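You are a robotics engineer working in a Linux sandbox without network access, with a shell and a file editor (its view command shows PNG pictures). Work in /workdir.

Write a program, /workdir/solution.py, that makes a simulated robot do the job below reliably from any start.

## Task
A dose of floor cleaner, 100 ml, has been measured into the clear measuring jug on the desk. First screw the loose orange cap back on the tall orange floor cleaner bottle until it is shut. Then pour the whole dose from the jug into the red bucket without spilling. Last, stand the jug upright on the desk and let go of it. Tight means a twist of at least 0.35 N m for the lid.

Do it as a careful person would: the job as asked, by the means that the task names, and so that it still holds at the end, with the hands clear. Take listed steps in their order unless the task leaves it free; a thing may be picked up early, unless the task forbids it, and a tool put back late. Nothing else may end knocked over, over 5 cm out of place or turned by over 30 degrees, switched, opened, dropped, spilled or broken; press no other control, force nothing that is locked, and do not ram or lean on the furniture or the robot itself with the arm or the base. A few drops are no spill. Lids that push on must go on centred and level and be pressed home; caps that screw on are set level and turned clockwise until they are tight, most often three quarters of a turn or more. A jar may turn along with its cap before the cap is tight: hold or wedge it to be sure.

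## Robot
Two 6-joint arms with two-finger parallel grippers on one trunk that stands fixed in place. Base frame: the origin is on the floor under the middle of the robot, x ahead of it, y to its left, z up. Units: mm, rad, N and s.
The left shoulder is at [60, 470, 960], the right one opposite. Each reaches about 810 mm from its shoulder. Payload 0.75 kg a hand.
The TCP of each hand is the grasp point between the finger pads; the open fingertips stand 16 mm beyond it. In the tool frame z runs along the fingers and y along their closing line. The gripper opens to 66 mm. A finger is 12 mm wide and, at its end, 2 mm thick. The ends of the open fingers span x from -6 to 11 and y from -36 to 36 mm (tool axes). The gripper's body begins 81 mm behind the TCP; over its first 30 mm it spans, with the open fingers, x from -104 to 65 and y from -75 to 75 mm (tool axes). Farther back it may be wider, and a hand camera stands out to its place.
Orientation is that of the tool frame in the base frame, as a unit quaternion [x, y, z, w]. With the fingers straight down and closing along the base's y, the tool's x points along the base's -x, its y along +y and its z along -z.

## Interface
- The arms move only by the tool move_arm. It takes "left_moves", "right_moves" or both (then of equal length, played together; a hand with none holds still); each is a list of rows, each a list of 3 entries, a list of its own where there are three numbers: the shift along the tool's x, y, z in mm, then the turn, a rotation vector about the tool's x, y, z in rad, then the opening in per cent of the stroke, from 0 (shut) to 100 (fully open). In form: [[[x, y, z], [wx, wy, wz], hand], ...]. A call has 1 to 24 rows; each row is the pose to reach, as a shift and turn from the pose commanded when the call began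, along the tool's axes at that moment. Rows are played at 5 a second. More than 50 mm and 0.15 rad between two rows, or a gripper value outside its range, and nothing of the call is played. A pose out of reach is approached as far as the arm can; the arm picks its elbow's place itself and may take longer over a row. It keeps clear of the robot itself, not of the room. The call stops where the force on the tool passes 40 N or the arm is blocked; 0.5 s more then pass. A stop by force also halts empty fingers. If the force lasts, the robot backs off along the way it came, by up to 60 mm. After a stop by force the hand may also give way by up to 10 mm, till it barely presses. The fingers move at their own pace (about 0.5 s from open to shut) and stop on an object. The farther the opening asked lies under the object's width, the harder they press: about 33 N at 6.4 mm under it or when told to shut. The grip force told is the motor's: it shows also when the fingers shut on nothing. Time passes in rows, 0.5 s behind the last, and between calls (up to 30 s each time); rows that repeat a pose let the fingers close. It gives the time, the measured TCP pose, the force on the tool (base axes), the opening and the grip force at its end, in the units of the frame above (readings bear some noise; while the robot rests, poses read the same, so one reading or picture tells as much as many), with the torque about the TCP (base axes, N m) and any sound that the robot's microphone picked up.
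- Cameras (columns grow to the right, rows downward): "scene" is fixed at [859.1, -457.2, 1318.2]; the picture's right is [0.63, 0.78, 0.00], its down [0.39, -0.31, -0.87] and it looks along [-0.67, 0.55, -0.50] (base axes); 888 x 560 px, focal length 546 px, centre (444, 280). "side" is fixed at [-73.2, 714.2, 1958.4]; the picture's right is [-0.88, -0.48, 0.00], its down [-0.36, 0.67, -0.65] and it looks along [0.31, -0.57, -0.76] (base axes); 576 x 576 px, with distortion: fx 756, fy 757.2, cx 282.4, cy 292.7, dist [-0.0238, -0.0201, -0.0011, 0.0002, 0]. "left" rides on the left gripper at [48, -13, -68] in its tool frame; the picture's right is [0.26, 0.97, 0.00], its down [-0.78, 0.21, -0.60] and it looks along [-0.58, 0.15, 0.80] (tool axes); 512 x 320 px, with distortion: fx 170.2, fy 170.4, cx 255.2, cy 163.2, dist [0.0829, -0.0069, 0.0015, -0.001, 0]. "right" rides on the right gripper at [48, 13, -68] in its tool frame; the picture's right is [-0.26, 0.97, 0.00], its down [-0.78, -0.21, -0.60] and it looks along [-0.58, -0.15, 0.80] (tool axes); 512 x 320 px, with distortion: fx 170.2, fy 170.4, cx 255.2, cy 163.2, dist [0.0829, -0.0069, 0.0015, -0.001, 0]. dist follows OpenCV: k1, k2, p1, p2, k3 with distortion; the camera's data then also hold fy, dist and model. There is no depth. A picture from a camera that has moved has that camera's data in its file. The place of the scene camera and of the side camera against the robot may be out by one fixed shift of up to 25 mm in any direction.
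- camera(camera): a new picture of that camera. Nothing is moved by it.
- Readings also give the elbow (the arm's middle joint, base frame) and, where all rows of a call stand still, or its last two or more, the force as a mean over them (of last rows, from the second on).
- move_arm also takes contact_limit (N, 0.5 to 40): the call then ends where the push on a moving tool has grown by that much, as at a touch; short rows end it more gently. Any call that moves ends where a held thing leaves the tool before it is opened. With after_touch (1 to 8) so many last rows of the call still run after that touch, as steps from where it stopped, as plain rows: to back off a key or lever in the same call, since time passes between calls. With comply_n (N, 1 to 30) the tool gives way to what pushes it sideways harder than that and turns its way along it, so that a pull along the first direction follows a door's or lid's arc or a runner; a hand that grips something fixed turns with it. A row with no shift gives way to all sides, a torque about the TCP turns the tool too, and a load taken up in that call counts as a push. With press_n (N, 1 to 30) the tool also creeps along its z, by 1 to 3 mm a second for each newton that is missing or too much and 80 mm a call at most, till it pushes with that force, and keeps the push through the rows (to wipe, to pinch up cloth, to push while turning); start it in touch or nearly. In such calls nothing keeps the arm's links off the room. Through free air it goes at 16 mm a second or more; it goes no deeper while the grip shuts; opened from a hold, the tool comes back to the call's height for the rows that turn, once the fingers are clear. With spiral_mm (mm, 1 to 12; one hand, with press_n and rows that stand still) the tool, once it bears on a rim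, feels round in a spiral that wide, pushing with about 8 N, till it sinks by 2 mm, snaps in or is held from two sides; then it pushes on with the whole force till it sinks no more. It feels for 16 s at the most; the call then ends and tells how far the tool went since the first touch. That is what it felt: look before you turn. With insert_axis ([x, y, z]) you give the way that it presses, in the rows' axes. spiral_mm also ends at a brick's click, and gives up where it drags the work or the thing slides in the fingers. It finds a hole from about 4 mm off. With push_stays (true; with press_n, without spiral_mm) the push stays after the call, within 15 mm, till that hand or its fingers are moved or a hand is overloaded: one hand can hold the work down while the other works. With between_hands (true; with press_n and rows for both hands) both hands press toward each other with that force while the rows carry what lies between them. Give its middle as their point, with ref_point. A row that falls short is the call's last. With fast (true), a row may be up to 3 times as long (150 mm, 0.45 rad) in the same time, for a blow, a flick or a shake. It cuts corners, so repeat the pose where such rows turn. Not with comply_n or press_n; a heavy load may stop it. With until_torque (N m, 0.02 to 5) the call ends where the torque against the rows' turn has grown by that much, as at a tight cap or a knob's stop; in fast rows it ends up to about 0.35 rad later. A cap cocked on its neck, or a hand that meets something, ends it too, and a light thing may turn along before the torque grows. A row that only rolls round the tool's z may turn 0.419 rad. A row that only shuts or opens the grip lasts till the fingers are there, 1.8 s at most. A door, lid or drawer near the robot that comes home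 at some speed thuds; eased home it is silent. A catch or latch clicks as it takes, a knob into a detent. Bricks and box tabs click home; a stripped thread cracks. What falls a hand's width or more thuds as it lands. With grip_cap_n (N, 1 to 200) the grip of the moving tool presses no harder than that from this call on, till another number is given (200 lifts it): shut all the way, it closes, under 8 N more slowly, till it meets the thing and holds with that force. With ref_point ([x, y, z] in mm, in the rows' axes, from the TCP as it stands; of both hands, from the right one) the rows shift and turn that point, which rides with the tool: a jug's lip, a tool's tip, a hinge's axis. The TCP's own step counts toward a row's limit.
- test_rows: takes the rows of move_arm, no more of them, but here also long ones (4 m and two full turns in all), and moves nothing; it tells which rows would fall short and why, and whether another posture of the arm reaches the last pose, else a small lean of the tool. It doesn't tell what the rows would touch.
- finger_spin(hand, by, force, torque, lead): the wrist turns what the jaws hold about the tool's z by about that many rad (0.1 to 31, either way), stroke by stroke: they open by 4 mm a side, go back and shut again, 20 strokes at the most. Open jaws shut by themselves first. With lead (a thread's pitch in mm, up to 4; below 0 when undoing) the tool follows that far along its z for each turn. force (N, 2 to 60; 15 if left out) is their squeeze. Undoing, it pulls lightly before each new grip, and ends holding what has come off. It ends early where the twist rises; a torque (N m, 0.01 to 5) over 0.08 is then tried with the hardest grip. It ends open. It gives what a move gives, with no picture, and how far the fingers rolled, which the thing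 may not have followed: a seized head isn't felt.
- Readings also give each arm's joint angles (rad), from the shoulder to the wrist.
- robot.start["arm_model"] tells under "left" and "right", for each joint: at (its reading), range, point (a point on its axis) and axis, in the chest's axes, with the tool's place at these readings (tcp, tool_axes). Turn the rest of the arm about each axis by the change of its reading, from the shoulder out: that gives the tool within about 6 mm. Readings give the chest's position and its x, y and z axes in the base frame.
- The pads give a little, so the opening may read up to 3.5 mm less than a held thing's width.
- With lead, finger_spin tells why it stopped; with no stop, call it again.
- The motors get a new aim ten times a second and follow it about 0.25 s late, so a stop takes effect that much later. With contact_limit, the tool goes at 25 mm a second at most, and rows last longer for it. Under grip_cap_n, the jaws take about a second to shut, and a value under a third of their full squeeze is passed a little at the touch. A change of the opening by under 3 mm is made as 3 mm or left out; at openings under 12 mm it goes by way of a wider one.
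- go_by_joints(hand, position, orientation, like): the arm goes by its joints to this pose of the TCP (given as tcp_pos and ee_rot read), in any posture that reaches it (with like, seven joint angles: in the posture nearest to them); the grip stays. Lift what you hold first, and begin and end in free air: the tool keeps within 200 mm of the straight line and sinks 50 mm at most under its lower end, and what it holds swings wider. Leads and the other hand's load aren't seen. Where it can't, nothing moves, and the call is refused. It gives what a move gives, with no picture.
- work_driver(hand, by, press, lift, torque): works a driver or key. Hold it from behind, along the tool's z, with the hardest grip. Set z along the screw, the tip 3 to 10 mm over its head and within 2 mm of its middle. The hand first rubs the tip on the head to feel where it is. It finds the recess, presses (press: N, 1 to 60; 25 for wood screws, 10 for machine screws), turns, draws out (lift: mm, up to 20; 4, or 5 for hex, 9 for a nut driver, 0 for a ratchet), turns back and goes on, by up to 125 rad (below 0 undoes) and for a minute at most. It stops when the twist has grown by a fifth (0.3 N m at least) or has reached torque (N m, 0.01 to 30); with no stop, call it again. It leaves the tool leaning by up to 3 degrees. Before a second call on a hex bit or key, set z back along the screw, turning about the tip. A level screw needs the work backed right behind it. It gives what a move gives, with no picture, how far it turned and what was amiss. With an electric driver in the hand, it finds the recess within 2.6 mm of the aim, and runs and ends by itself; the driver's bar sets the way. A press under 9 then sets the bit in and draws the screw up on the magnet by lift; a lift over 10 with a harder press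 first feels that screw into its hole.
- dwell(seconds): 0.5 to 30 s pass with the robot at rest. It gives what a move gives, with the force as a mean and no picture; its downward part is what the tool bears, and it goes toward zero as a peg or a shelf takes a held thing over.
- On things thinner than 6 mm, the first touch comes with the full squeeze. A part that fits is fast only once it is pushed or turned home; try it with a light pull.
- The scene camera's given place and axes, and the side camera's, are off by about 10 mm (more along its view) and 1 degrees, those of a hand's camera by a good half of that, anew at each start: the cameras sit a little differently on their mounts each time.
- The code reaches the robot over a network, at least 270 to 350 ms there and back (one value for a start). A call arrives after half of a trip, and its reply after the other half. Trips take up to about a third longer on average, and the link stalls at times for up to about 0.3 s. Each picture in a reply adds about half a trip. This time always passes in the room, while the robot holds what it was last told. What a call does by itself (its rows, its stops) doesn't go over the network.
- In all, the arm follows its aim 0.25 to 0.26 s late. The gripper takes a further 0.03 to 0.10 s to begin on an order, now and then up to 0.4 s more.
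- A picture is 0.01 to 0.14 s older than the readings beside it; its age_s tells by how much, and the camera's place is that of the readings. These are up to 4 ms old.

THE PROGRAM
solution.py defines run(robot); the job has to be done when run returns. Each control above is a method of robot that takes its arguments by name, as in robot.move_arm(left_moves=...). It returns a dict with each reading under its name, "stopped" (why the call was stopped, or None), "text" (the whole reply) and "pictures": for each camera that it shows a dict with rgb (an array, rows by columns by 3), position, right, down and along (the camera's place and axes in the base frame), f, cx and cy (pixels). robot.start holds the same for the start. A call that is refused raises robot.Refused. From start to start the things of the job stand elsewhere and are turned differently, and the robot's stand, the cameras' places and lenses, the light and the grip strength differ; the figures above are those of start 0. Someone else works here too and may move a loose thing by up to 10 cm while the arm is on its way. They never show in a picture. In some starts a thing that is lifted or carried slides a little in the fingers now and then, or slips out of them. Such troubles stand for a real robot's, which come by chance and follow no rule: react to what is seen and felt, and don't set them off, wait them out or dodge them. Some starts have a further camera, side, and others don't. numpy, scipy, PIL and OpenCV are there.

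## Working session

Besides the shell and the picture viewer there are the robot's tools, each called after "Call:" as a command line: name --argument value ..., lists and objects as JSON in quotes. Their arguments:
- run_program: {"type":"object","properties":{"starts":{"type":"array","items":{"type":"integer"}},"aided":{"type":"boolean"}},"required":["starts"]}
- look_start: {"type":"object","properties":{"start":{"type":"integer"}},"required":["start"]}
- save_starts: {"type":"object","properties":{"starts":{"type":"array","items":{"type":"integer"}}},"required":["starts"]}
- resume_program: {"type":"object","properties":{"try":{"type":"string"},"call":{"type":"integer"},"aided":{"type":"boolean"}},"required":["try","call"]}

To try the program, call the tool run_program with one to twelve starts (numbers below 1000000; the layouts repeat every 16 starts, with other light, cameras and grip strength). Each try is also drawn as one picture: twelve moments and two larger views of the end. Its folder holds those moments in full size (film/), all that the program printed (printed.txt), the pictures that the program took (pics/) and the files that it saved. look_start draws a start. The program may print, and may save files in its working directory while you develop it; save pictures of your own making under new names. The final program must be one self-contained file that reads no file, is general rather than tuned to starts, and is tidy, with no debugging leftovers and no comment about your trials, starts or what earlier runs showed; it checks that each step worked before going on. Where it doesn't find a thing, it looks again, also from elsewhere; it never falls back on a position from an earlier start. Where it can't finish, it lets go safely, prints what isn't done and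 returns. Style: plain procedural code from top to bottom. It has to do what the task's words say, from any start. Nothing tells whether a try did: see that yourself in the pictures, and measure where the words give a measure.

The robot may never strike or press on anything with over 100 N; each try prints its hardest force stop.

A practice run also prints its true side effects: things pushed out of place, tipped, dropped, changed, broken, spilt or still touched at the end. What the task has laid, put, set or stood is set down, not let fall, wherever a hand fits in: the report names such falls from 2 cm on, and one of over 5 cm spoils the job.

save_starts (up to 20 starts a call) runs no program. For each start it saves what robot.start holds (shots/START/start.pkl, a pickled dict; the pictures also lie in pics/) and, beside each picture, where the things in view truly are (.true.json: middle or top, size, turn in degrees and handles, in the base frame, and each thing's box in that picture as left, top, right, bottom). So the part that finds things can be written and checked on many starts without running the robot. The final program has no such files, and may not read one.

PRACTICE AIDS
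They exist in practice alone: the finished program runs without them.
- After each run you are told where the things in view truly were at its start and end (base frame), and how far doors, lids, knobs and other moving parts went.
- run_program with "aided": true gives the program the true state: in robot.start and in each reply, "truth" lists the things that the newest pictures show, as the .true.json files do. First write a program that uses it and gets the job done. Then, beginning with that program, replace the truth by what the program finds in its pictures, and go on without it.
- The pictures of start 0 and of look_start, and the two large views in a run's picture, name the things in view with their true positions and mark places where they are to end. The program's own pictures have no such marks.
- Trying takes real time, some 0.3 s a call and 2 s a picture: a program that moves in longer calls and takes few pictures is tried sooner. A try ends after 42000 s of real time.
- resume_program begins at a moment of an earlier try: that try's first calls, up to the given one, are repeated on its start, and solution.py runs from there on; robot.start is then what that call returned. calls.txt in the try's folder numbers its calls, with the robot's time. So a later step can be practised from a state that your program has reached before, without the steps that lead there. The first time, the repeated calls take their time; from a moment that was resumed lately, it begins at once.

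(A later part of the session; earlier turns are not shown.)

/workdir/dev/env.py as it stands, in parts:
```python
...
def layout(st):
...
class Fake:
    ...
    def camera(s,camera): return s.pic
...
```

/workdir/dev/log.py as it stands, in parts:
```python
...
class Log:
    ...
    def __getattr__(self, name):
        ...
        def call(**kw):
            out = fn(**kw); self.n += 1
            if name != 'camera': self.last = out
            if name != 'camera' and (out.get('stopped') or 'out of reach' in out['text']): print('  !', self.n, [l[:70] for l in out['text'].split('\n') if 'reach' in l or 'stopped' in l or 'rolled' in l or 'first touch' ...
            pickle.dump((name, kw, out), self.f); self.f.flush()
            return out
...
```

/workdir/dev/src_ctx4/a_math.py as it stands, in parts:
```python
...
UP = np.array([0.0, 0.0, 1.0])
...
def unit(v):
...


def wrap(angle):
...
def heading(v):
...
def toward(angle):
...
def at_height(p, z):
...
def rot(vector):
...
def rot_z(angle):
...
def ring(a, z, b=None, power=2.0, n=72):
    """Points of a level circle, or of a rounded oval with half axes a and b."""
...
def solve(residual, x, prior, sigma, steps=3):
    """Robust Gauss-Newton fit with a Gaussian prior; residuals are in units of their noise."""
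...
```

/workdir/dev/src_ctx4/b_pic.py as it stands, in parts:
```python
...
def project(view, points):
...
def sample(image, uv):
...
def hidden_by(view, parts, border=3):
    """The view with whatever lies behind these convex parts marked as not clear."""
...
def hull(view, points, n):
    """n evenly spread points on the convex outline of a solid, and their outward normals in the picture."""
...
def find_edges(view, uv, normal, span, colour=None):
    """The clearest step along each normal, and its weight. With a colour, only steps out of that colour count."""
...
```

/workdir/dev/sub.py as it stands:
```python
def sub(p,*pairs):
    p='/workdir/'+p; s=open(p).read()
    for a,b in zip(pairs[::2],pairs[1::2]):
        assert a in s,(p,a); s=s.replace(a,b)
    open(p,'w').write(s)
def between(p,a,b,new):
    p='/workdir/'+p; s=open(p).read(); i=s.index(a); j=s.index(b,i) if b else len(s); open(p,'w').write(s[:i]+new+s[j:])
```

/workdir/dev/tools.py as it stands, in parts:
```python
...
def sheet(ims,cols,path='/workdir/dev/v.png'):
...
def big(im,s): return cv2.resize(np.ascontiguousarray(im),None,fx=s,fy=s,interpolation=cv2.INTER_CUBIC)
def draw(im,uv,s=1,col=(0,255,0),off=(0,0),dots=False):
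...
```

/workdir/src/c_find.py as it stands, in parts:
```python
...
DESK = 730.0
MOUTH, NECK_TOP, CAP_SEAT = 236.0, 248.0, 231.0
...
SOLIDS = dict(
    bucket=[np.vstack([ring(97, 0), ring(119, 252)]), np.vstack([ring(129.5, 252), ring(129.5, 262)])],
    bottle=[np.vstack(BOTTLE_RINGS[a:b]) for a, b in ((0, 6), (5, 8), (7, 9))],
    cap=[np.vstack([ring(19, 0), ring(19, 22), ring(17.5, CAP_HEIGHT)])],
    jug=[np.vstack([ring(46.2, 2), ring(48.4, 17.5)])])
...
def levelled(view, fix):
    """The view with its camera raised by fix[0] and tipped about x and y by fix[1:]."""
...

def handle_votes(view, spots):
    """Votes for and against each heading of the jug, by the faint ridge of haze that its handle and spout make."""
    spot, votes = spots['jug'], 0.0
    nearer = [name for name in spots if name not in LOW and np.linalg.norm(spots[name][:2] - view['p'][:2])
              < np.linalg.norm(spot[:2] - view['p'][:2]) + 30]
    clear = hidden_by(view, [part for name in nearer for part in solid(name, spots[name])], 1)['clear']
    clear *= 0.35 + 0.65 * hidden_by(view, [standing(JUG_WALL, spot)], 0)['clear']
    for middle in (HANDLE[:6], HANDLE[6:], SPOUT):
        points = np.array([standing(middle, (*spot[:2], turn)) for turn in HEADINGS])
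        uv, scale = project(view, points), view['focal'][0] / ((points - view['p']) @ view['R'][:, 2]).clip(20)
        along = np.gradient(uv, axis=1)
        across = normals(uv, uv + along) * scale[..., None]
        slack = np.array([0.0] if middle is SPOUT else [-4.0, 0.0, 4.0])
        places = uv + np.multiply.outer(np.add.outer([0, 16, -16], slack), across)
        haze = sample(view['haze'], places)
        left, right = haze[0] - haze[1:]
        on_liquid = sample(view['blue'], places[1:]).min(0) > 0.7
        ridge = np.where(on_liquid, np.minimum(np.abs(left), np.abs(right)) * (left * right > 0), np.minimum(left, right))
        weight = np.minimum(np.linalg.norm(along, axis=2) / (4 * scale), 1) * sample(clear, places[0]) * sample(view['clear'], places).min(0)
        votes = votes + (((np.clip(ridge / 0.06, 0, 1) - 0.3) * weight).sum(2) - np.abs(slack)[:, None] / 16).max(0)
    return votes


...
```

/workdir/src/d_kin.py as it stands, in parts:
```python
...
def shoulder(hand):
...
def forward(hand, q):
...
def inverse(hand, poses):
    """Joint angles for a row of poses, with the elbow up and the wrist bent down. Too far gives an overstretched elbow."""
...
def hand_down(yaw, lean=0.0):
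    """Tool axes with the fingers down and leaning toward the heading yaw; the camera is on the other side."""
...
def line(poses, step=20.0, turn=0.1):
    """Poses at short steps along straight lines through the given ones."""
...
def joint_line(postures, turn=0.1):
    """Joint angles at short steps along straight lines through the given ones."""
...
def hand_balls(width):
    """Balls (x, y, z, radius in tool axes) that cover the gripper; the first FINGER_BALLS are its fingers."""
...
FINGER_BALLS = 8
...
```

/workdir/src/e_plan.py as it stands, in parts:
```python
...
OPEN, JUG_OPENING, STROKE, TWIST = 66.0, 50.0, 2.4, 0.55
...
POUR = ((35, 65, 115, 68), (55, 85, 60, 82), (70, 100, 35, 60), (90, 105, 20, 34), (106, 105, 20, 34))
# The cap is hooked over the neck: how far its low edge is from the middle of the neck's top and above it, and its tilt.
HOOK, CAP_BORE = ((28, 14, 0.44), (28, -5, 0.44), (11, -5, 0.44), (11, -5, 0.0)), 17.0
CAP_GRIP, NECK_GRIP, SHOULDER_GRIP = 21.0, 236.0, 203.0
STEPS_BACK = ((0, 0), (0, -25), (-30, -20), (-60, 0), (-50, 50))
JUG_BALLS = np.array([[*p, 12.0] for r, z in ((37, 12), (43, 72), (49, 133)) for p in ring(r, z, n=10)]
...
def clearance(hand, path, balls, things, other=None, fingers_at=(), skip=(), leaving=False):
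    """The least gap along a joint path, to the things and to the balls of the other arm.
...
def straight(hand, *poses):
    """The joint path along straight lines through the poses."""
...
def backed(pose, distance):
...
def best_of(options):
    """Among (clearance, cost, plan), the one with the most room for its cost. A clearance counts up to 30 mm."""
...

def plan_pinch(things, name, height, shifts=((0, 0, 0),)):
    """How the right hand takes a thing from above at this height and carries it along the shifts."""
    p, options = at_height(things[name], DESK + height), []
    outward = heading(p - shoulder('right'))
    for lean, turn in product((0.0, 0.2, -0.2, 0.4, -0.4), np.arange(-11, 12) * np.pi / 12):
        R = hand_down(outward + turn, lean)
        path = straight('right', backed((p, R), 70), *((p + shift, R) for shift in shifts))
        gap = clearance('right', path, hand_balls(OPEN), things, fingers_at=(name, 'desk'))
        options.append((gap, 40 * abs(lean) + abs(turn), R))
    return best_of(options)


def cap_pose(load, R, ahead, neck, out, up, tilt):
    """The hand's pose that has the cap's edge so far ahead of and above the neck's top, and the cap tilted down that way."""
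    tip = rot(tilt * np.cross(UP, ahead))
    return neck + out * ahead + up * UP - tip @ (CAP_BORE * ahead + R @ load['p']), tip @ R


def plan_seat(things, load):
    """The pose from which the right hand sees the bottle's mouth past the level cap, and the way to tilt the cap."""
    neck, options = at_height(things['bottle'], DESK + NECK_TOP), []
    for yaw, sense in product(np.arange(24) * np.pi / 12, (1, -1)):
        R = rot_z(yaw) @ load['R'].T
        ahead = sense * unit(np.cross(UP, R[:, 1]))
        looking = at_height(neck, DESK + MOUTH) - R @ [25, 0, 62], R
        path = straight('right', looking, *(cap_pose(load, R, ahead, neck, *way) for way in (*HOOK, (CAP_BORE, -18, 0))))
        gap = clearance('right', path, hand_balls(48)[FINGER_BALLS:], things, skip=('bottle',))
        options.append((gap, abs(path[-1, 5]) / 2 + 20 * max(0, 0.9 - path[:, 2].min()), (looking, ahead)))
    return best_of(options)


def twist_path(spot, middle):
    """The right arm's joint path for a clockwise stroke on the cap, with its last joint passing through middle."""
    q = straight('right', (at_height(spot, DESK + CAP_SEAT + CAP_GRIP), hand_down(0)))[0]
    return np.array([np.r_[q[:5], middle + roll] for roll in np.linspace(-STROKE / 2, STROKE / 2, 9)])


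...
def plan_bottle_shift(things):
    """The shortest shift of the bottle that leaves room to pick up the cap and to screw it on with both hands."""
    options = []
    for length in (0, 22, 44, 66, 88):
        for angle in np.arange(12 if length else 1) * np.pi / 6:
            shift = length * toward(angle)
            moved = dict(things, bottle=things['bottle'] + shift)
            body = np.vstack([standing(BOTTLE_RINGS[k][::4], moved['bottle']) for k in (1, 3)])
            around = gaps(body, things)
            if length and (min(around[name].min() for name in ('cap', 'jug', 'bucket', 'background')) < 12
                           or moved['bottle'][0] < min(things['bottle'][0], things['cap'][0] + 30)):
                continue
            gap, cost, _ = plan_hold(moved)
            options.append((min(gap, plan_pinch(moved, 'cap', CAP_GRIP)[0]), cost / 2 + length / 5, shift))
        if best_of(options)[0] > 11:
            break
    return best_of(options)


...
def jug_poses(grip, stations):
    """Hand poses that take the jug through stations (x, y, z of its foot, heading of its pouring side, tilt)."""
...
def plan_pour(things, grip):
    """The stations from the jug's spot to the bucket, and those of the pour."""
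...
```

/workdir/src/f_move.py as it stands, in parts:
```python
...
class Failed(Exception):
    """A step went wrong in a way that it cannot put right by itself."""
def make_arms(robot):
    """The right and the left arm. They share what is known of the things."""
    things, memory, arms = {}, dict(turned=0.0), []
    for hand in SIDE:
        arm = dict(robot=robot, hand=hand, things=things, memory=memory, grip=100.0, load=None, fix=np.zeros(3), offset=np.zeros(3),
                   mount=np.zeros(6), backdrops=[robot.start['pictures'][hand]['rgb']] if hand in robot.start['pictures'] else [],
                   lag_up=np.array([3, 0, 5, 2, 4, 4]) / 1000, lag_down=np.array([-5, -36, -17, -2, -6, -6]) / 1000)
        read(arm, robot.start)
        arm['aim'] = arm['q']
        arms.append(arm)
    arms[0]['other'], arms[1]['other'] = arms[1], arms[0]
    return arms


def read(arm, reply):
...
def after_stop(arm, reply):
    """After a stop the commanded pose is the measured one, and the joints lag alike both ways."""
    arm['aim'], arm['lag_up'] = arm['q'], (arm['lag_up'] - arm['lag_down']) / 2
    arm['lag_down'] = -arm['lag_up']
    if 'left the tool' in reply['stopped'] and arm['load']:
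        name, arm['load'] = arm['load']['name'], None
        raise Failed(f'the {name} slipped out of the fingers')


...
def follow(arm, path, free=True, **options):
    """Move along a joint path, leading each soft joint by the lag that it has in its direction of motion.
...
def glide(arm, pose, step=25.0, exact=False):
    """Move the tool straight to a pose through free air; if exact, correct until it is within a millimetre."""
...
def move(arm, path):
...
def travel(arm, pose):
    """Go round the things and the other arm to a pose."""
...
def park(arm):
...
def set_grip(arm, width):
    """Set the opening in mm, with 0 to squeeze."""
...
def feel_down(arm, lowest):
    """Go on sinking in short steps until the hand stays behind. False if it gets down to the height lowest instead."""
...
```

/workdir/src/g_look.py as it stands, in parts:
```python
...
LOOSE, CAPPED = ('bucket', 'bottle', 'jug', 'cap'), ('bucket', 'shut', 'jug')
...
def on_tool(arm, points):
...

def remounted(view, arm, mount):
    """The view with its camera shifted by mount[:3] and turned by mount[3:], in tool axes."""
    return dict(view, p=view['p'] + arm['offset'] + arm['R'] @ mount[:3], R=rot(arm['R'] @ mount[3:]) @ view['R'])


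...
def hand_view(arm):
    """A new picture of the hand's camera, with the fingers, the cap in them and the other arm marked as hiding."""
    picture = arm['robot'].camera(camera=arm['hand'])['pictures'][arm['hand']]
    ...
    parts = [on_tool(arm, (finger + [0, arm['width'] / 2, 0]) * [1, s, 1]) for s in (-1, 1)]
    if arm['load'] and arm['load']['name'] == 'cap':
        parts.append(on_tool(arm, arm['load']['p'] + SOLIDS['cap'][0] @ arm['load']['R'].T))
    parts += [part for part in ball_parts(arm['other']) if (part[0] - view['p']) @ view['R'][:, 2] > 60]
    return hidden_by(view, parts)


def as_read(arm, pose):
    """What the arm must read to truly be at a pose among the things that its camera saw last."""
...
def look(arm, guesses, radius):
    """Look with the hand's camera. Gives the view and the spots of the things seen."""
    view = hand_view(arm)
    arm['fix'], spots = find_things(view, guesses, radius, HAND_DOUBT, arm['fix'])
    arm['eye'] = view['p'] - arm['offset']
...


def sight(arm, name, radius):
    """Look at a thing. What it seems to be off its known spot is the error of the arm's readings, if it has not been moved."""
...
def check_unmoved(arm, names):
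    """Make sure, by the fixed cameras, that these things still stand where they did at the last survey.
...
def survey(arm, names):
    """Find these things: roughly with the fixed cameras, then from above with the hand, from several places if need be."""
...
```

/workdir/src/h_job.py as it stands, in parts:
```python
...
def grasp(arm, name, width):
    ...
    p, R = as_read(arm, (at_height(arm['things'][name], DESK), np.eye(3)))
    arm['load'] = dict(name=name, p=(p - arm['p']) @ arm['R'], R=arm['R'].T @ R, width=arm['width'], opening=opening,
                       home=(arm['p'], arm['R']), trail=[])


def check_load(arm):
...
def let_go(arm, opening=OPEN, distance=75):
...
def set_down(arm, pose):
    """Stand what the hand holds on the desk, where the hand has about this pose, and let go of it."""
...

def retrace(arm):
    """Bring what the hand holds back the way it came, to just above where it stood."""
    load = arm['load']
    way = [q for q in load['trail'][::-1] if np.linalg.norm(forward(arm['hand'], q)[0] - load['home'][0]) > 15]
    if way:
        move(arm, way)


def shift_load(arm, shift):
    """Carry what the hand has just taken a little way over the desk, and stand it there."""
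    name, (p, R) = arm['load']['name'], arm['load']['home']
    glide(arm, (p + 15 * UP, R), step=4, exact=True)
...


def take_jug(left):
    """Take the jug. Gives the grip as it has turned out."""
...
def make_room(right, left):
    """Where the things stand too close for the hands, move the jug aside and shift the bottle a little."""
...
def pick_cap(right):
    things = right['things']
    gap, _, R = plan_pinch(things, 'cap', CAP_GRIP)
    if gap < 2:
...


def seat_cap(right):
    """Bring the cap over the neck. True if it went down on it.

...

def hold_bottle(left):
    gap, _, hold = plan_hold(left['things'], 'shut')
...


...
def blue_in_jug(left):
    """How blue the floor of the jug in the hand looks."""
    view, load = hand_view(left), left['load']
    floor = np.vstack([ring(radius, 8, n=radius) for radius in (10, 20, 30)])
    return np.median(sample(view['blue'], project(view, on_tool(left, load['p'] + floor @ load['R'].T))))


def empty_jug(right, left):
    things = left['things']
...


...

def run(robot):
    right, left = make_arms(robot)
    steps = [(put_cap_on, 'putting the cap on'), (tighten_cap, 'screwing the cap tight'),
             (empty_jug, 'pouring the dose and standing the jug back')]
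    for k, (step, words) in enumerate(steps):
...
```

```bash
cd /workdir && cat > /tmp/ed.py <<'E'
exec(open('/workdir/dev/sub.py').read())
sub('src/c_find.py','''def handle_votes(''','''def find_shift(view, points, colour, reach):
    """How far a small round solid, seen from close by, is from where these points have it. None if it is not there."""
    rim, normal = hull(view, points, 48)
    steps = np.arange(-reach, reach + 0.1, 1.5)
    shifts = np.array(list(product(steps, steps, steps[::2]))) @ view['R'].T
    uv = project(view, rim + shifts[:, None])
    step = sample(view[colour], uv - 2 * normal) - sample(view[colour], uv + 2 * normal)
    shift = shifts[(sample(view['clear'], uv) * np.clip(step / np.percentile(step, 98), -0.2, 0.4)).sum(1).argmax()]

    def misses(x):
        return ((project(view, rim - shift + x) - edge) * normal).sum(1)

    for span in (3, 2, 2):
        rim, normal = hull(view, points + shift, 72)
        edge, weight = find_edges(view, project(view, rim), normal, span, colour)
        better = solve(lambda x: misses(x) * weight / (0.2 * span), shift, np.zeros(3), [reach / 3] * 3)
        matched, shift = (np.abs(misses(better)) < 1.0) & (weight > 0), better
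    return shift if matched.mean() > 0.25 else None


def handle_votes(''')
between('src/e_plan.py','def plan_seat(','def twist_path(','''def cap_lookout(neck, R, mouth):
    """The hand's pose that has the bottle's mouth at this place in the tool's axes."""
    return neck + (MOUTH - NECK_TOP) * UP - R @ mouth, R


def plan_seat(things, load):
    """The hand's axes with the cap level, and the way to tilt the cap.

    That way is along the closing line, where the cap cannot tip in the fingers, and square to the arm."""
    neck, options = at_height(things['bottle'], DESK + NECK_TOP), []
    across, level = np.cross(UP, toward(heading(neck - shoulder('right')))), load['R'].T
    for half, skew, sense in product((0, np.pi), (0, 0.2, -0.2, 0.4, -0.4), (1, -1)):
        R = rot_z(heading(across) - heading(level[:, 1]) + half + skew) @ level
        poses = [cap_pose(load, R, sense * across, neck, *way) for way in HOOK]
        path = straight('right', *(cap_lookout(neck, poses[0][1], mouth) for mouth in MOUTH_VIEWS), *poses)
        gap = clearance('right', path, hand_balls(48)[FINGER_BALLS:], things, skip=('bottle',))
        options.append((gap, 25 * abs(skew) + np.ptp(path, axis=0).max() + 20 * max(0, 0.9 - path[:, 2].min()), (R, sense * across)))
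    return best_of(options)


''')
between('src/e_plan.py','# The cap is hooked over','CAP_GRIP, NECK_GRIP','''# Stages of hooking the cap over the neck: how far its low edge is from the middle of the neck's top and above it, and its tilt.
HOOK = ABOVE, TOUCHING, HOOKED, DRAWN, LEVEL = (28, 8, 0.44), (28, -9.5, 0.44), (28, -5.5, 0.44), (9, -5.5, 0.44), (9, -9, 0.0)
CAP_BORE, MOUTH_VIEWS = 17.0, ((20, 0, 125), (28, 0, 68))
''')
sub('src/g_look.py','''    """A new picture of the hand's camera, with the fingers, the cap in them and the other arm marked as hiding."""''','''    """A new picture of the hand's camera, with the fingers and the other arm marked as hiding."""''',
'''    if arm['load'] and arm['load']['name'] == 'cap':
        parts.append(on_tool(arm, arm['load']['p'] + SOLIDS['cap'][0] @ arm['load']['R'].T))
''','',
'''def remounted(''','''def carried(arm, points):
    """Where these points of the thing in the hand are."""
    return on_tool(arm, arm['load']['p'] + points @ arm['load']['R'].T)


def remounted(''',
'''    view = hand_view(arm)
    arm['fix'], spots''','''    view = hidden_by(hand_view(arm), [carried(arm, part) for part in SOLIDS[arm['load']['name']]] if arm['load'] else [], 0)
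    arm['fix'], spots''')
sub('src/h_job.py',"project(view, on_tool(left, load['p'] + floor @ load['R'].T))","project(view, carried(left, floor))","    view, load = hand_view(left), left['load']\n","    view = hand_view(left)\n")
between('src/h_job.py','def seat_cap(','def hold_bottle(','''def find_neck(right, R):
    """Where the neck's top is by the arm's readings. The cap in the fingers is measured in the same picture."""
    neck = at_height(right['things']['bottle'], DESK + NECK_TOP)
    travel(right, cap_lookout(neck, R, MOUTH_VIEWS[0]))
    check_load(right)
    sight(right, 'bottle', 39)
    neck = as_read(right, (neck, R))[0]
    glide(right, cap_lookout(neck, R, MOUTH_VIEWS[1]), exact=True)
    view = hand_view(right)
    slip = find_shift(view, carried(right, SOLIDS['cap'][0]), 'warm', 9)
    if slip is None:
        raise Failed('the cap has slid in the fingers')
    right['load']['p'] += slip @ right['R']
    mouth = neck + right['offset'] + ring(16.5, MOUTH - NECK_TOP)
    shift = find_shift(hidden_by(view, [carried(right, SOLIDS['cap'][0])], 1), mouth, 'dark', 18)
    if shift is None:
        raise Failed("the bottle's mouth cannot be seen")
    return neck + shift


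def seat_cap(right):
    """Bring the cap down over the neck.

    The cap fits closely and tips in the fingers if it is pressed on the rim. So it is tilted and hooked over the neck,
    draws the rocking bottle into line and is levelled."""
    gap, _, (R, ahead) = plan_seat(right['things'], right['load'])
    if gap < 0:
        raise Failed('there is no room to put the cap on')

    def pose(out, up, tilt):
        return cap_pose(right['load'], R, ahead, neck, out, up, tilt)

    neck = np.zeros(3)
    neck = find_neck(right, pose(*ABOVE)[1])
    glide(right, pose(*ABOVE), step=10, exact=True)
    glide(right, pose(*np.add(ABOVE, TOUCHING) / 2), step=2)
    if not feel_down(right, pose(*TOUCHING)[0][2] - 12):
        raise Failed('the cap does not meet the neck')
    neck[2] += right['p'][2] - pose(*TOUCHING)[0][2]
    glide(right, pose(*HOOKED), exact=True)
    swing = wrap(heading(pose(*DRAWN)[0] - shoulder('right')) - heading(right['p'] - shoulder('right')))
    follow(right, joint_line([right['q'], right['q'] + [swing, 0, 0, 0, 0, 0]], 0.008)[1:], free=False)
    for way in np.linspace(DRAWN, LEVEL, 7)[1:]:
        glide(right, pose(*way), step=3)
    for out in CAP_BORE + np.array([2, -4, 8]):
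        follow(right, straight('right', pose(out, right['p'][2] - pose(out, 0, 0)[0][2], 0)), free=False)
        feel_down(right, pose(out, -25, 0)[0][2])
        check_load(right)
        if right['p'][2] < pose(out, -12, 0)[0][2]:
            return
    raise Failed('the cap does not go over the neck')


def put_cap_on(right, left):
    things = right['things']
    survey(right, LOOSE)
    make_room(right, left)
    pick_cap(right)
    seat_cap(right)
    things['shut'] = things.pop('bottle')
    let_go(right)


''')
E
python3 /tmp/ed.py && cat > /tmp/t3.py <<'E'
exec(open('/workdir/dev/env.py').read())
for st in range(16):
    T=layout(st)
    if st==6: T['jug'][1]=T['bucket'][1]-208
    g0,_,sh=plan_bottle_shift(T); T=dict(T,bottle=T['bottle']+sh)
    gc,_,R=plan_pinch(T,'cap',CAP_GRIP); del T['cap']
    load=dict(p=R.T@[0,0,-21.],R=R.T)
    g,c,(Rs,ah)=plan_seat(T,load)
    neck=at_height(T['bottle'],978)
    P=inverse('right',[cap_pose(load,Rs,ah,neck,*w) for w in (ABOVE,LEVEL)])
    print(st,'sh',sh[:2].round(),'cap gap %.0f lean %.1f seat gap %.0f cost %.1f skew %.2f'%(gc,-R[2,0],g,c,np.arccos(abs(unit(at_height(Rs[:,1],0))@ah))),P[0],P[1])
E
python3 /tmp/t3.py
cat > /tmp/t4.py <<'E'
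exec(open('/workdir/dev/env.py').read())
L=load('runs/029_start2'); rb=Fake(L); rb.start['pictures']={}; right,left=make_arms(rb)
right['mount']=np.array([9.07,-1.62,-11.32,0,0,-0.01]); right['backdrops']=[0]*8
ims=[]
for i in (25,50):
    read(right,L[i-1][2]); rb.pic=L[i][2]; T={t['name']:np.array(t.get('centre',0)) for t in L[i][2]['truth']}
    right['load']=dict(name='cap',p=np.array([-6.27,0,18.34]),R=rot([2.23,1.79,0.45]))
    view=hand_view(right); t=time.time()
    slip=find_shift(view,carried(right,SOLIDS['cap'][0]),'warm',9); right['load']['p']+=slip@right['R']
    im=big(view['image'].astype(np.uint8)[30:220,150:360],3); draw(im,project(view,hull(view,carried(right,SOLIDS['cap'][0]),40)[0]),3,off=(150,30),dots=True)
    for r in (15.4,16.5):
        neck=at_height(T['cleaner bottle'],978)+[3,-8,0]; mouth=neck+ring(r,-12)
        sh=find_shift(hidden_by(view,[carried(right,SOLIDS['cap'][0])],1),mouth,'dark',18)
        print(i,r,'slip',slip@right['R'],'sh',sh,'rel',neck+sh-carried(right,np.array([0,0,12.])),'true',at_height(T['cleaner bottle'],978)-T['lid'],time.time()-t)
    draw(im,project(view,mouth+sh)[::2],3,off=(150,30),dots=True); ims.append(im)
sheet(ims,2)
E
python3 /tmp/t4.py
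```

```text
0 sh [0. 0.] cap gap 35 lean 0.0 seat gap 38 cost 6.4 skew 0.20 [ 0.94  0.52  1.05 -0.43  1.67 -2.75] [ 0.71  0.47  1.14  0.    1.53 -2.96]
1 sh [0. 0.] cap gap 24 lean -0.2 seat gap 49 cost 5.5 skew 0.20 [0.68 0.38 1.29 0.52 1.4  2.67] [0.92 0.33 1.36 0.04 1.25 2.93]
2 sh [ -0. -66.] cap gap 12 lean -0.4 seat gap 65 cost 5.6 skew 0.20 [0.48 0.43 1.26 0.62 1.21 2.64] [0.71 0.38 1.34 0.1  1.04 2.89]
3 sh [0. 0.] cap gap 30 lean 0.0 seat gap 39 cost 10.9 skew 0.20 [0.55 0.62 0.87 0.44 1.73 2.79] [ 0.78  0.56  0.98 -0.    1.6   2.96]
4 sh [ -0. -44.] cap gap 25 lean -0.2 seat gap 46 cost 5.5 skew 0.20 [0.45 0.6  0.92 0.51 1.52 2.77] [0.67 0.55 1.02 0.04 1.38 2.94]
5 sh [0. 0.] cap gap 29 lean 0.2 seat gap 122 cost 0.5 skew nan [ 0.99  0.43  1.21 -0.47  1.41  0.23] [ 0.75  0.38  1.29  0.    1.27 -0.02]
6 sh [0. 0.] cap gap 25 lean 0.0 seat gap 38 cost 6.7 skew 0.20 [0.52 0.53 1.03 0.43 1.67 2.75] [ 0.75  0.48  1.12 -0.    1.54  2.96]
7 sh [0. 0.] cap gap 29 lean 0.0 seat gap -76 cost 21.9 skew 0.20 [0.61 0.91 0.34 0.47 1.94 2.91] [ 0.81  0.78  0.6  -0.    1.76  2.96]
8 sh [0. 0.] cap gap 30 lean 0.2 seat gap 69 cost 6.4 skew nan [ 0.59  0.56  0.98  0.47  1.48 -0.18] [ 0.81  0.52  1.07 -0.    1.35  0.02]
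9 sh [38. 22.] cap gap 22 lean 0.0 seat gap 94 cost 0.5 skew 0.00 [ 0.94  0.29  1.41 -0.43  1.56  0.27] [ 0.67  0.25  1.48  0.    1.41 -0.02]
10 sh [0. 0.] cap gap 29 lean 0.0 seat gap 39 cost 13.4 skew 0.20 [0.53 0.66 0.8  0.44 1.76 2.81] [ 0.75  0.6   0.91 -0.    1.63  2.96]
11 sh [-11. -19.] cap gap 34 lean 0.0 seat gap 39 cost 9.2 skew 0.20 [0.48 0.58 0.94 0.43 1.71 2.77] [ 0.71  0.53  1.03 -0.    1.58  2.96]
12 sh [-44.   0.] cap gap 27 lean 0.0 seat gap -40 cost 20.2 skew 0.20 [0.41 0.74 0.66 0.44 1.81 2.84] [ 0.63  0.67  0.8  -0.    1.68  2.96]
13 sh [ 0. 22.] cap gap 19 lean 0.0 seat gap 92 cost 0.5 skew nan [ 0.97  0.33  1.34 -0.43  1.58  0.26] [ 0.72  0.29  1.42  0.    1.43 -0.02]
14 sh [ -0. -22.] cap gap 29 lean 0.0 seat gap -68 cost 21.5 skew 0.20 [0.59 0.85 0.45 0.46 1.9  2.88] [ 0.79  0.75  0.65 -0.    1.74  2.96]
15 sh [22.  0.] cap gap 25 lean -0.2 seat gap 49 cost 5.5 skew 0.20 [0.46 0.38 1.29 0.52 1.4  2.67] [0.7  0.33 1.37 0.04 1.25 2.93]
25 15.4 slip [ 0.33 -0.69  0.61] sh [-0.72 -2.08  1.11] rel [ 43.06 -13.45 -29.73] true [ 43.  -9. -28.] 0.11000657081604004
25 16.5 slip [ 0.33 -0.69  0.61] sh [ 1.2  -2.02 -9.14] rel [ 44.98 -13.39 -39.98] true [ 43.  -9. -28.] 0.15232181549072266
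50 15.4 slip [ 0.32 -0.75  0.27] sh [-1.27 -1.65 15.47] rel [ 39.91 -11.39 -12.57] true [ 40.  -8. -25.] 0.050286293029785156
50 16.5 slip [ 0.32 -0.75  0.27] sh [ 0.38 -1.35  6.42] rel [ 41.56 -11.09 -21.61] true [ 40.  -8. -25.] 0.09460759162902832/tmp/t3.py:11: RuntimeWarning: invalid value encountered in arccos
  print(st,'sh',sh[:2].round(),'cap gap %.0f lean %.1f seat gap %.0f cost %.1f skew %.2f'%(gc,-R[2,0],g,c,np.arccos(abs(unit(at_height(Rs[:,1],0))@ah))),P[0],P[1])
```

View /workdir/dev/v.png

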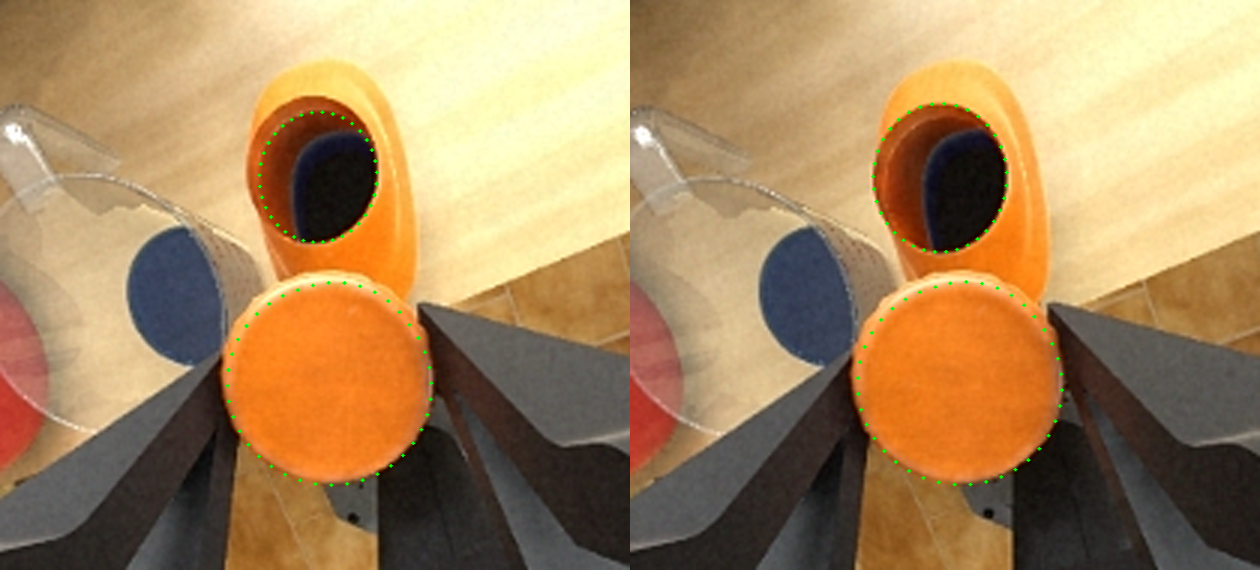

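```bash
cd /workdir && cat > /tmp/t5.py <<'E'
exec(open('/tmp/t4.py').read().split('for i in (25,50)')[0])
for i in (25,50):
    read(right,L[i-1][2]); rb.pic=L[i][2]; T={t['name']:np.array(t.get('centre',0)) for t in L[i][2]['truth']}
    right['load']=dict(name='cap',p=np.array([-6.27,0,18.34]),R=rot([2.23,1.79,0.45]))
    view=hidden_by(hand_view(right),[carried(right,SOLIDS['cap'][0])],1)
    neck=at_height(T['cleaner bottle'],978)+[3,-8,0]; points=neck+ring(16.5,-12); reach=18
    rim, normal = hull(view, points, 48)
    steps = np.arange(-reach, reach + 0.1, 1.5)
    G=np.array(list(product(steps, steps, steps[::2]))); shifts = G @ view['R'].T
    uv = project(view, rim + shifts[:, None])
    step = sample(view['dark'], uv - 2 * normal) - sample(view['dark'], uv + 2 * normal)
    print(np.percentile(step,98))
    for lo,hi in ((-.2*np.percentile(step,98),.4*np.percentile(step,98)),(-.05,.08)):
        s=(sample(view['clear'], uv) * np.clip(step,lo,hi)).mean(1)/hi
        print([ (int(z), round(float(s[G[:,2]==z].max()),2)) for z in steps[::2]])
    ims.append(big((view['dark'][30:220,150:360]*500).clip(0,255).astype(np.uint8),3))
sheet(ims,2)
E
python3 /tmp/t5.py
```

```text
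0.472198
[(-18, 0.49), (-15, 0.63), (-12, 0.81), (-9, 0.88), (-6, 0.88), (-3, 0.85), (0, 0.85), (3, 0.84), (6, 0.89), (9, 0.9), (12, 0.89), (15, 0.88), (18, 0.87)]
[(-18, 0.6), (-15, 0.86), (-12, 0.98), (-9, 0.99), (-6, 0.98), (-3, 0.97), (0, 0.98), (3, 0.99), (6, 1.0), (9, 1.0), (12, 1.0), (15, 1.0), (18, 1.0)]
0.47582722
[(-18, 0.46), (-15, 0.58), (-12, 0.79), (-9, 0.9), (-6, 0.89), (-3, 0.9), (0, 0.9), (3, 0.83), (6, 0.88), (9, 0.89), (12, 0.88), (15, 0.87), (18, 0.84)]
[(-18, 0.6), (-15, 0.76), (-12, 0.99), (-9, 1.0), (-6, 1.0), (-3, 1.0), (0, 1.0), (3, 1.0), (6, 1.0), (9, 1.0), (12, 1.0), (15, 1.0), (18, 1.0)]
```

View /workdir/dev/v.png

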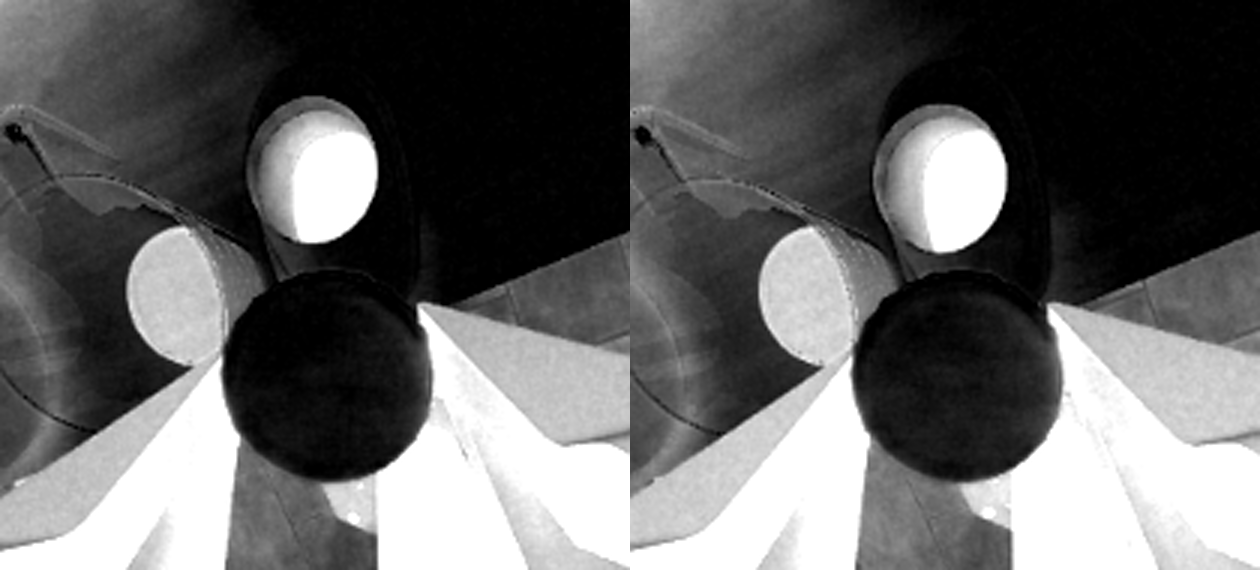

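```bash
cd /workdir && cat > /tmp/ed.py <<'E'
exec(open('/workdir/dev/sub.py').read())
between('src/c_find.py','def find_shift(','def handle_votes(','''def find_shift(view, points, colour, reach):
    """How far a small round solid, seen from close by, is from where these points have it. None if it is not there."""
    rim, normal = hull(view, points, 72)
    steps, fits = np.arange(-reach, reach + 0.1, 1.5), []

    def misses(shift):
        return ((project(view, rim + shift) - edge) * normal).sum(1)

    for depth in steps[::2]:
        shifts = np.array(list(product(steps, steps, [depth]))) @ view['R'].T
        uv = project(view, rim + shifts[:, None])
        step = sample(view[colour], uv - 1.5 * normal) - sample(view[colour], uv + 1.5 * normal)
        shift = shifts[(sample(view['clear'], uv) * np.sqrt(step.clip(0))).sum(1).argmax()]
        for span in (3, 2, 2):
            edge, weight = find_edges(view, project(view, rim + shift), normal, span, colour)
            shift = solve(lambda shift: misses(shift) * weight / (0.2 * span), shift, np.zeros(3), [reach / 3] * 3)
        fits.append((np.mean(weight * np.exp(-misses(shift) ** 2)) - 0.03 * np.sum((shift / reach) ** 2), shift))
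    match, shift = max(fits, key=lambda found: found[0])
    return shift if match > 0.15 else None


''')
between('src/e_plan.py','def plan_pinch(','def cap_pose(','''def plan_pinch(things, name, height, shifts=((0, 0, 0),), leans=LEANS):
    """How the right hand takes a thing from above at this height and carries it along the shifts."""
    p, options = at_height(things[name], DESK + height), []
    outward = heading(p - shoulder('right'))
    for lean, turn in product(leans, np.arange(-11, 12) * np.pi / 12):
        R = hand_down(outward + turn, lean)
        path = straight('right', backed((p, R), 70), *((p + shift, R) for shift in shifts))
        gap = clearance('right', path, hand_balls(OPEN), things, fingers_at=(name, 'desk'))
        options.append((gap, 40 * abs(lean) + abs(turn), R))
    return best_of(options)


''')
sub('src/e_plan.py','def twist_path(','''def plan_cap(things):
    """How the right hand takes the cap so that it can also put it on."""
    options = []
    for lean in LEANS:
        gap, cost, R = plan_pinch(things, 'cap', CAP_GRIP, leans=[lean])
        seat_gap, seat_cost, _ = plan_seat(things, dict(p=-CAP_GRIP * R[2], R=R.T)) if gap > 0 else (gap, 0, None)
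        options.append((min(gap, seat_gap), cost + seat_cost, R))
    return best_of(options)


def twist_path(''',
"min(gap, plan_pinch(moved, 'cap', CAP_GRIP)[0])","min(gap, plan_cap(moved)[0]) if gap > 0 else gap",
"((20, 0, 125), (28, 0, 68))","((15, 0, 110), (28, 0, 68))",
"STEPS_BACK = (","LEANS = (0.0, 0.2, -0.2, 0.4, -0.4)\nSTEPS_BACK = (")
sub('src/h_job.py',"plan_pinch(things, 'cap', CAP_GRIP)","plan_cap(things)")
E
python3 /tmp/ed.py; sed -i "s/plan_pinch(T,'cap',CAP_GRIP)/plan_cap(T)/" /tmp/t3.py dev/plantest.py; time python3 /tmp/t3.py 2>/dev/null | cut -c1-75; python3 /tmp/t4.py
```

```text
0 sh [0. 0.] cap gap 35 lean 0.0 seat gap 38 cost 5.5 skew 0.20 [0.51 0.52 
1 sh [0. 0.] cap gap 24 lean -0.2 seat gap 49 cost 5.5 skew 0.20 [0.68 0.38
2 sh [ -0. -66.] cap gap 12 lean -0.4 seat gap 65 cost 5.6 skew 0.20 [0.48 
3 sh [0. 0.] cap gap 35 lean 0.2 seat gap 114 cost 0.5 skew 0.00 [ 0.98  0.
4 sh [ -0. -44.] cap gap 29 lean 0.4 seat gap 109 cost 0.5 skew nan [ 0.88 
5 sh [0. 0.] cap gap 29 lean 0.2 seat gap 122 cost 0.5 skew nan [ 0.99  0.4
6 sh [0. 0.] cap gap 30 lean 0.2 seat gap 99 cost 0.5 skew 0.00 [ 0.96  0.3
7 sh [0. 0.] cap gap 35 lean 0.2 seat gap 98 cost 5.3 skew 0.00 [ 1.    0.6
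8 sh [0. 0.] cap gap 30 lean 0.2 seat gap 98 cost 3.6 skew nan [ 1.    0.56
9 sh [38. 22.] cap gap 22 lean 0.0 seat gap 94 cost 0.4 skew 0.00 [ 0.94  0
10 sh [0. 0.] cap gap 34 lean 0.2 seat gap 99 cost 0.5 skew 0.00 [ 0.95  0.
11 sh [-11. -19.] cap gap 34 lean 0.2 seat gap 100 cost 0.5 skew 0.00 [ 0.9
12 sh [-44.   0.] cap gap 28 lean 0.2 seat gap 76 cost 2.0 skew 0.00 [ 0.4 
13 sh [ 0. 22.] cap gap 19 lean 0.0 seat gap 92 cost 0.4 skew nan [ 0.97  0
14 sh [ -0. -22.] cap gap 38 lean 0.2 seat gap 69 cost 4.5 skew 0.00 [ 0.57
15 sh [22.  0.] cap gap 25 lean -0.2 seat gap 49 cost 5.5 skew 0.20 [0.46 0
25 15.4 slip [ 0.3  -0.7   0.64] sh [-1.54 -1.58 15.9 ] rel [ 42.25 -12.96 -14.9 ] true [ 43.  -9. -28.] 0.10502433776855469
25 16.5 slip [ 0.3  -0.7   0.64] sh [ 0.34 -1.5   6.62] rel [ 44.13 -12.88 -24.18] true [ 43.  -9. -28.] 0.18446063995361328
50 15.4 slip [ 0.33 -0.74  0.25] sh [-1.27 -1.65 15.46] rel [ 39.91 -11.38 -12.59] true [ 40.  -8. -25.] 0.10253429412841797
50 16.5 slip [ 0.33 -0.74  0.25] sh [ 0.38 -1.35  6.41] rel [ 41.56 -11.08 -21.64] true [ 40.  -8. -25.] 0.17819976806640625
real	0m23.475s
user	0m23.603s
sys	0m0.066s
```

```bash
cd /workdir && cat > /tmp/ed.py <<'E'
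exec(open('/workdir/dev/sub.py').read())
between('src/h_job.py','def seat_cap(','def hold_bottle(','''def hook_cap(right, R, ahead, neck):
    """Bring the cap down over the neck. False if it stays on top.

    The cap fits closely and tips in the fingers if it is pressed on the rim. So it is tilted and hooked over the neck,
    draws the rocking bottle into line and is levelled."""
    def pose(out, up, tilt):
        return cap_pose(right['load'], R, ahead, neck, out, up, tilt)

    glide(right, pose(*np.add(ABOVE, TOUCHING) / 2), step=2)
    if not feel_down(right, pose(*TOUCHING)[0][2] - 12):
        return False
    neck = neck + (right['p'][2] - pose(*TOUCHING)[0][2]) * UP
    glide(right, pose(*HOOKED), exact=True)
    swing = wrap(heading(pose(*DRAWN)[0] - shoulder('right')) - heading(right['p'] - shoulder('right')))
    follow(right, joint_line([right['q'], right['q'] + [swing, 0, 0, 0, 0, 0]], 0.008)[1:], free=False)
    for way in np.linspace(DRAWN, LEVEL, 7)[1:]:
        glide(right, pose(*way), step=3)
    for out in CAP_BORE + np.array([2, -4, 8]):
        follow(right, straight('right', pose(out, right['p'][2] - pose(out, 0, 0)[0][2], 0)), free=False)
        feel_down(right, pose(out, -25, 0)[0][2])
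        check_load(right)
        if right['p'][2] < pose(out, -12, 0)[0][2]:
            return True
    return False


def put_cap_on(right, left):
    things = right['things']
    survey(right, LOOSE)
    make_room(right, left)
    pick_cap(right)
    load = right['load']
    gap, _, (R, ahead) = plan_seat(things, load)
    if gap < 0:
        raise Failed('there is no room to put the cap on')
    neck = find_neck(right, cap_pose(load, R, ahead, 0, *ABOVE)[1])
    glide(right, cap_pose(load, R, ahead, neck, *ABOVE), step=10, exact=True)
    way_back = list(load['trail'])
    if not hook_cap(right, R, ahead, neck):
        glide(right, (right['p'] + 30 * UP, right['R']), step=4)
        load['trail'] = way_back
        raise Failed('the cap does not go over the neck')
    things['shut'] = things.pop('bottle')
    let_go(right)


''')
between('src/h_job.py','def retrace(','def shift_load(','''def retrace(arm):
    """Bring what the hand holds back the way it came, to just above where it stood."""
    load = arm['load']
    way = [q for q in load['trail'][::-1] if np.linalg.norm(forward(arm['hand'], q)[0] - load['home'][0]) > 15]
    done = not way or follow(arm, way)
    load['trail'] = [] if done else way[np.linalg.norm(np.array(way) - arm['q'], axis=1).argmin():][::-1]
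    if not done:
        raise Failed(f"the {arm['hand']} arm was stopped on its way back")


''')
between('src/h_job.py','def empty_jug(','def run(','''def pour_dose(right, left):
    things, memory = left['things'], left['memory']
    survey(left, CAPPED)
    grip = take_jug(left)
    gap, _, stations = plan_pour(things, grip)
    if gap < 0:
        raise Failed('there is no room to carry the jug to the bucket')
    carry, pour = stations
    glide(left, jug_poses(grip, carry[:1])[0], step=5)
    memory['blue'] = max(memory['blue'], blue_in_jug(left))
    for part, step in ((carry, 16), (pour[:2], 16), (pour[1:], 6)):
        check_load(left)
        check_unmoved(left, ['bucket'])
        move(left, inverse('left', line(jug_poses(grip, part), step, step / 280)))
    left['robot'].dwell(seconds=4)
    retrace(left)
    check_load(left)
    if blue_in_jug(left) > memory['blue'] - 0.1:
        raise Failed('the jug is not empty')


def stand_jug(right, left):
    if left['load']:
        set_down(left, left['load']['home'])
    if left['memory']['slipped'] == 'jug':
        raise Failed('the jug was not set down')
    park(left)


# ---------------------------------------------------------------- the whole job

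def go_clear(arm):
    """Put back what the hand holds, or just open it, and park the arm."""
    for _ in range(3):
        try:
            if arm['load']:
                retrace(arm)
                set_down(arm, arm['load']['home'])
            elif arm['p'][2] < DESK + 340:
                let_go(arm, max(arm['width'], OPEN * (arm['grip'] == 0)))
            park(arm)
            set_grip(arm, OPEN)
            return
        except (Failed, arm['robot'].Refused) as trouble:
            print(f"The {arm['hand']} arm is not clear yet: {trouble}.")


''')
sub('src/h_job.py',"(empty_jug, 'pouring the dose and standing the jug back')]","(pour_dose, 'pouring the dose'), (stand_jug, 'standing the jug on the desk')]",
'''        name, arm['load'] = arm['load']['name'], None
        raise Failed(f'the {name} slipped out of the fingers')
''','''        lose_load(arm)
''',"    arm['load'] = dict(name=name,","    arm['memory']['slipped'] = None\n    arm['load'] = dict(name=name,")
sub('src/f_move.py','''        name, arm['load'] = arm['load']['name'], None
        raise Failed(f'the {name} slipped out of the fingers')
''','''        lose_load(arm)


def lose_load(arm):
    arm['memory']['slipped'], arm['load'] = arm['load']['name'], None
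    raise Failed(f"the {arm['memory']['slipped']} slipped out of the fingers")
''',"dict(turned=0.0)","dict(turned=0.0, blue=0.0, slipped=None)")
E
python3 /tmp/ed.py
cat > dev/wrap.py <<'E'
_run, _feel, _blue, _stroke, _hook, _sight = run, feel_down, blue_in_jug, stroke, hook_cap, sight
AH = []
def tru(arm, cam=None):
    T = arm['robot'].r.camera(camera=cam or arm['hand']).get('truth') or []
    return {t['name'].split()[-1]: t for t in T}
def hook_cap(right, R, ahead, neck):
    AH[:] = [ahead]; ok = _hook(right, R, ahead, neck); AH.clear(); print('hook', ok, '#%d' % right['robot'].n); return ok
def feel_down(arm, lowest):
    r = _feel(arm, lowest); o = ' felt %s %.0f' % (r, arm['p'][2] - lowest)
    if AH and 'truth' in arm['robot'].start:
        T = tru(arm)
        if 'lid' in T and 'bottle' in T:
            c = np.array(T['lid']['centre']); d = c - T['bottle']['centre']
            o += ' lid u%.0f s%.0f z%.0f t%d' % (d @ AH[0], d @ np.cross(UP, AH[0]), c[2], T['lid']['tilt'])
    print(o, end=';'); return r
def blue_in_jug(left):
    b = _blue(left); print(' blue %.2f' % b, end=';'); return b
def stroke(right, pose, turn):
    r = _stroke(right, pose, turn); print(' stroke %.2f %s' % r, end=';'); return r
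def sight(arm, name, radius):
    _sight(arm, name, radius)
    if np.linalg.norm(arm['offset']) > 20 or abs(arm['fix'][0]) > 12: print(' sight#%d' % arm['robot'].n, name, arm['offset'][:2].round(), '%.0f' % arm['fix'][0], end=';')
def run(robot): _run(Log(robot))
E
sed -i "s/if name != 'camera' and (out.get('stopped') or/if name != 'camera' and (out.get('stopped') and 'torque grew' not in out['stopped'] or/" dev/log.py
dev/build.sh dev/log.py dev/wrap.py
```

```text
(no output)
```

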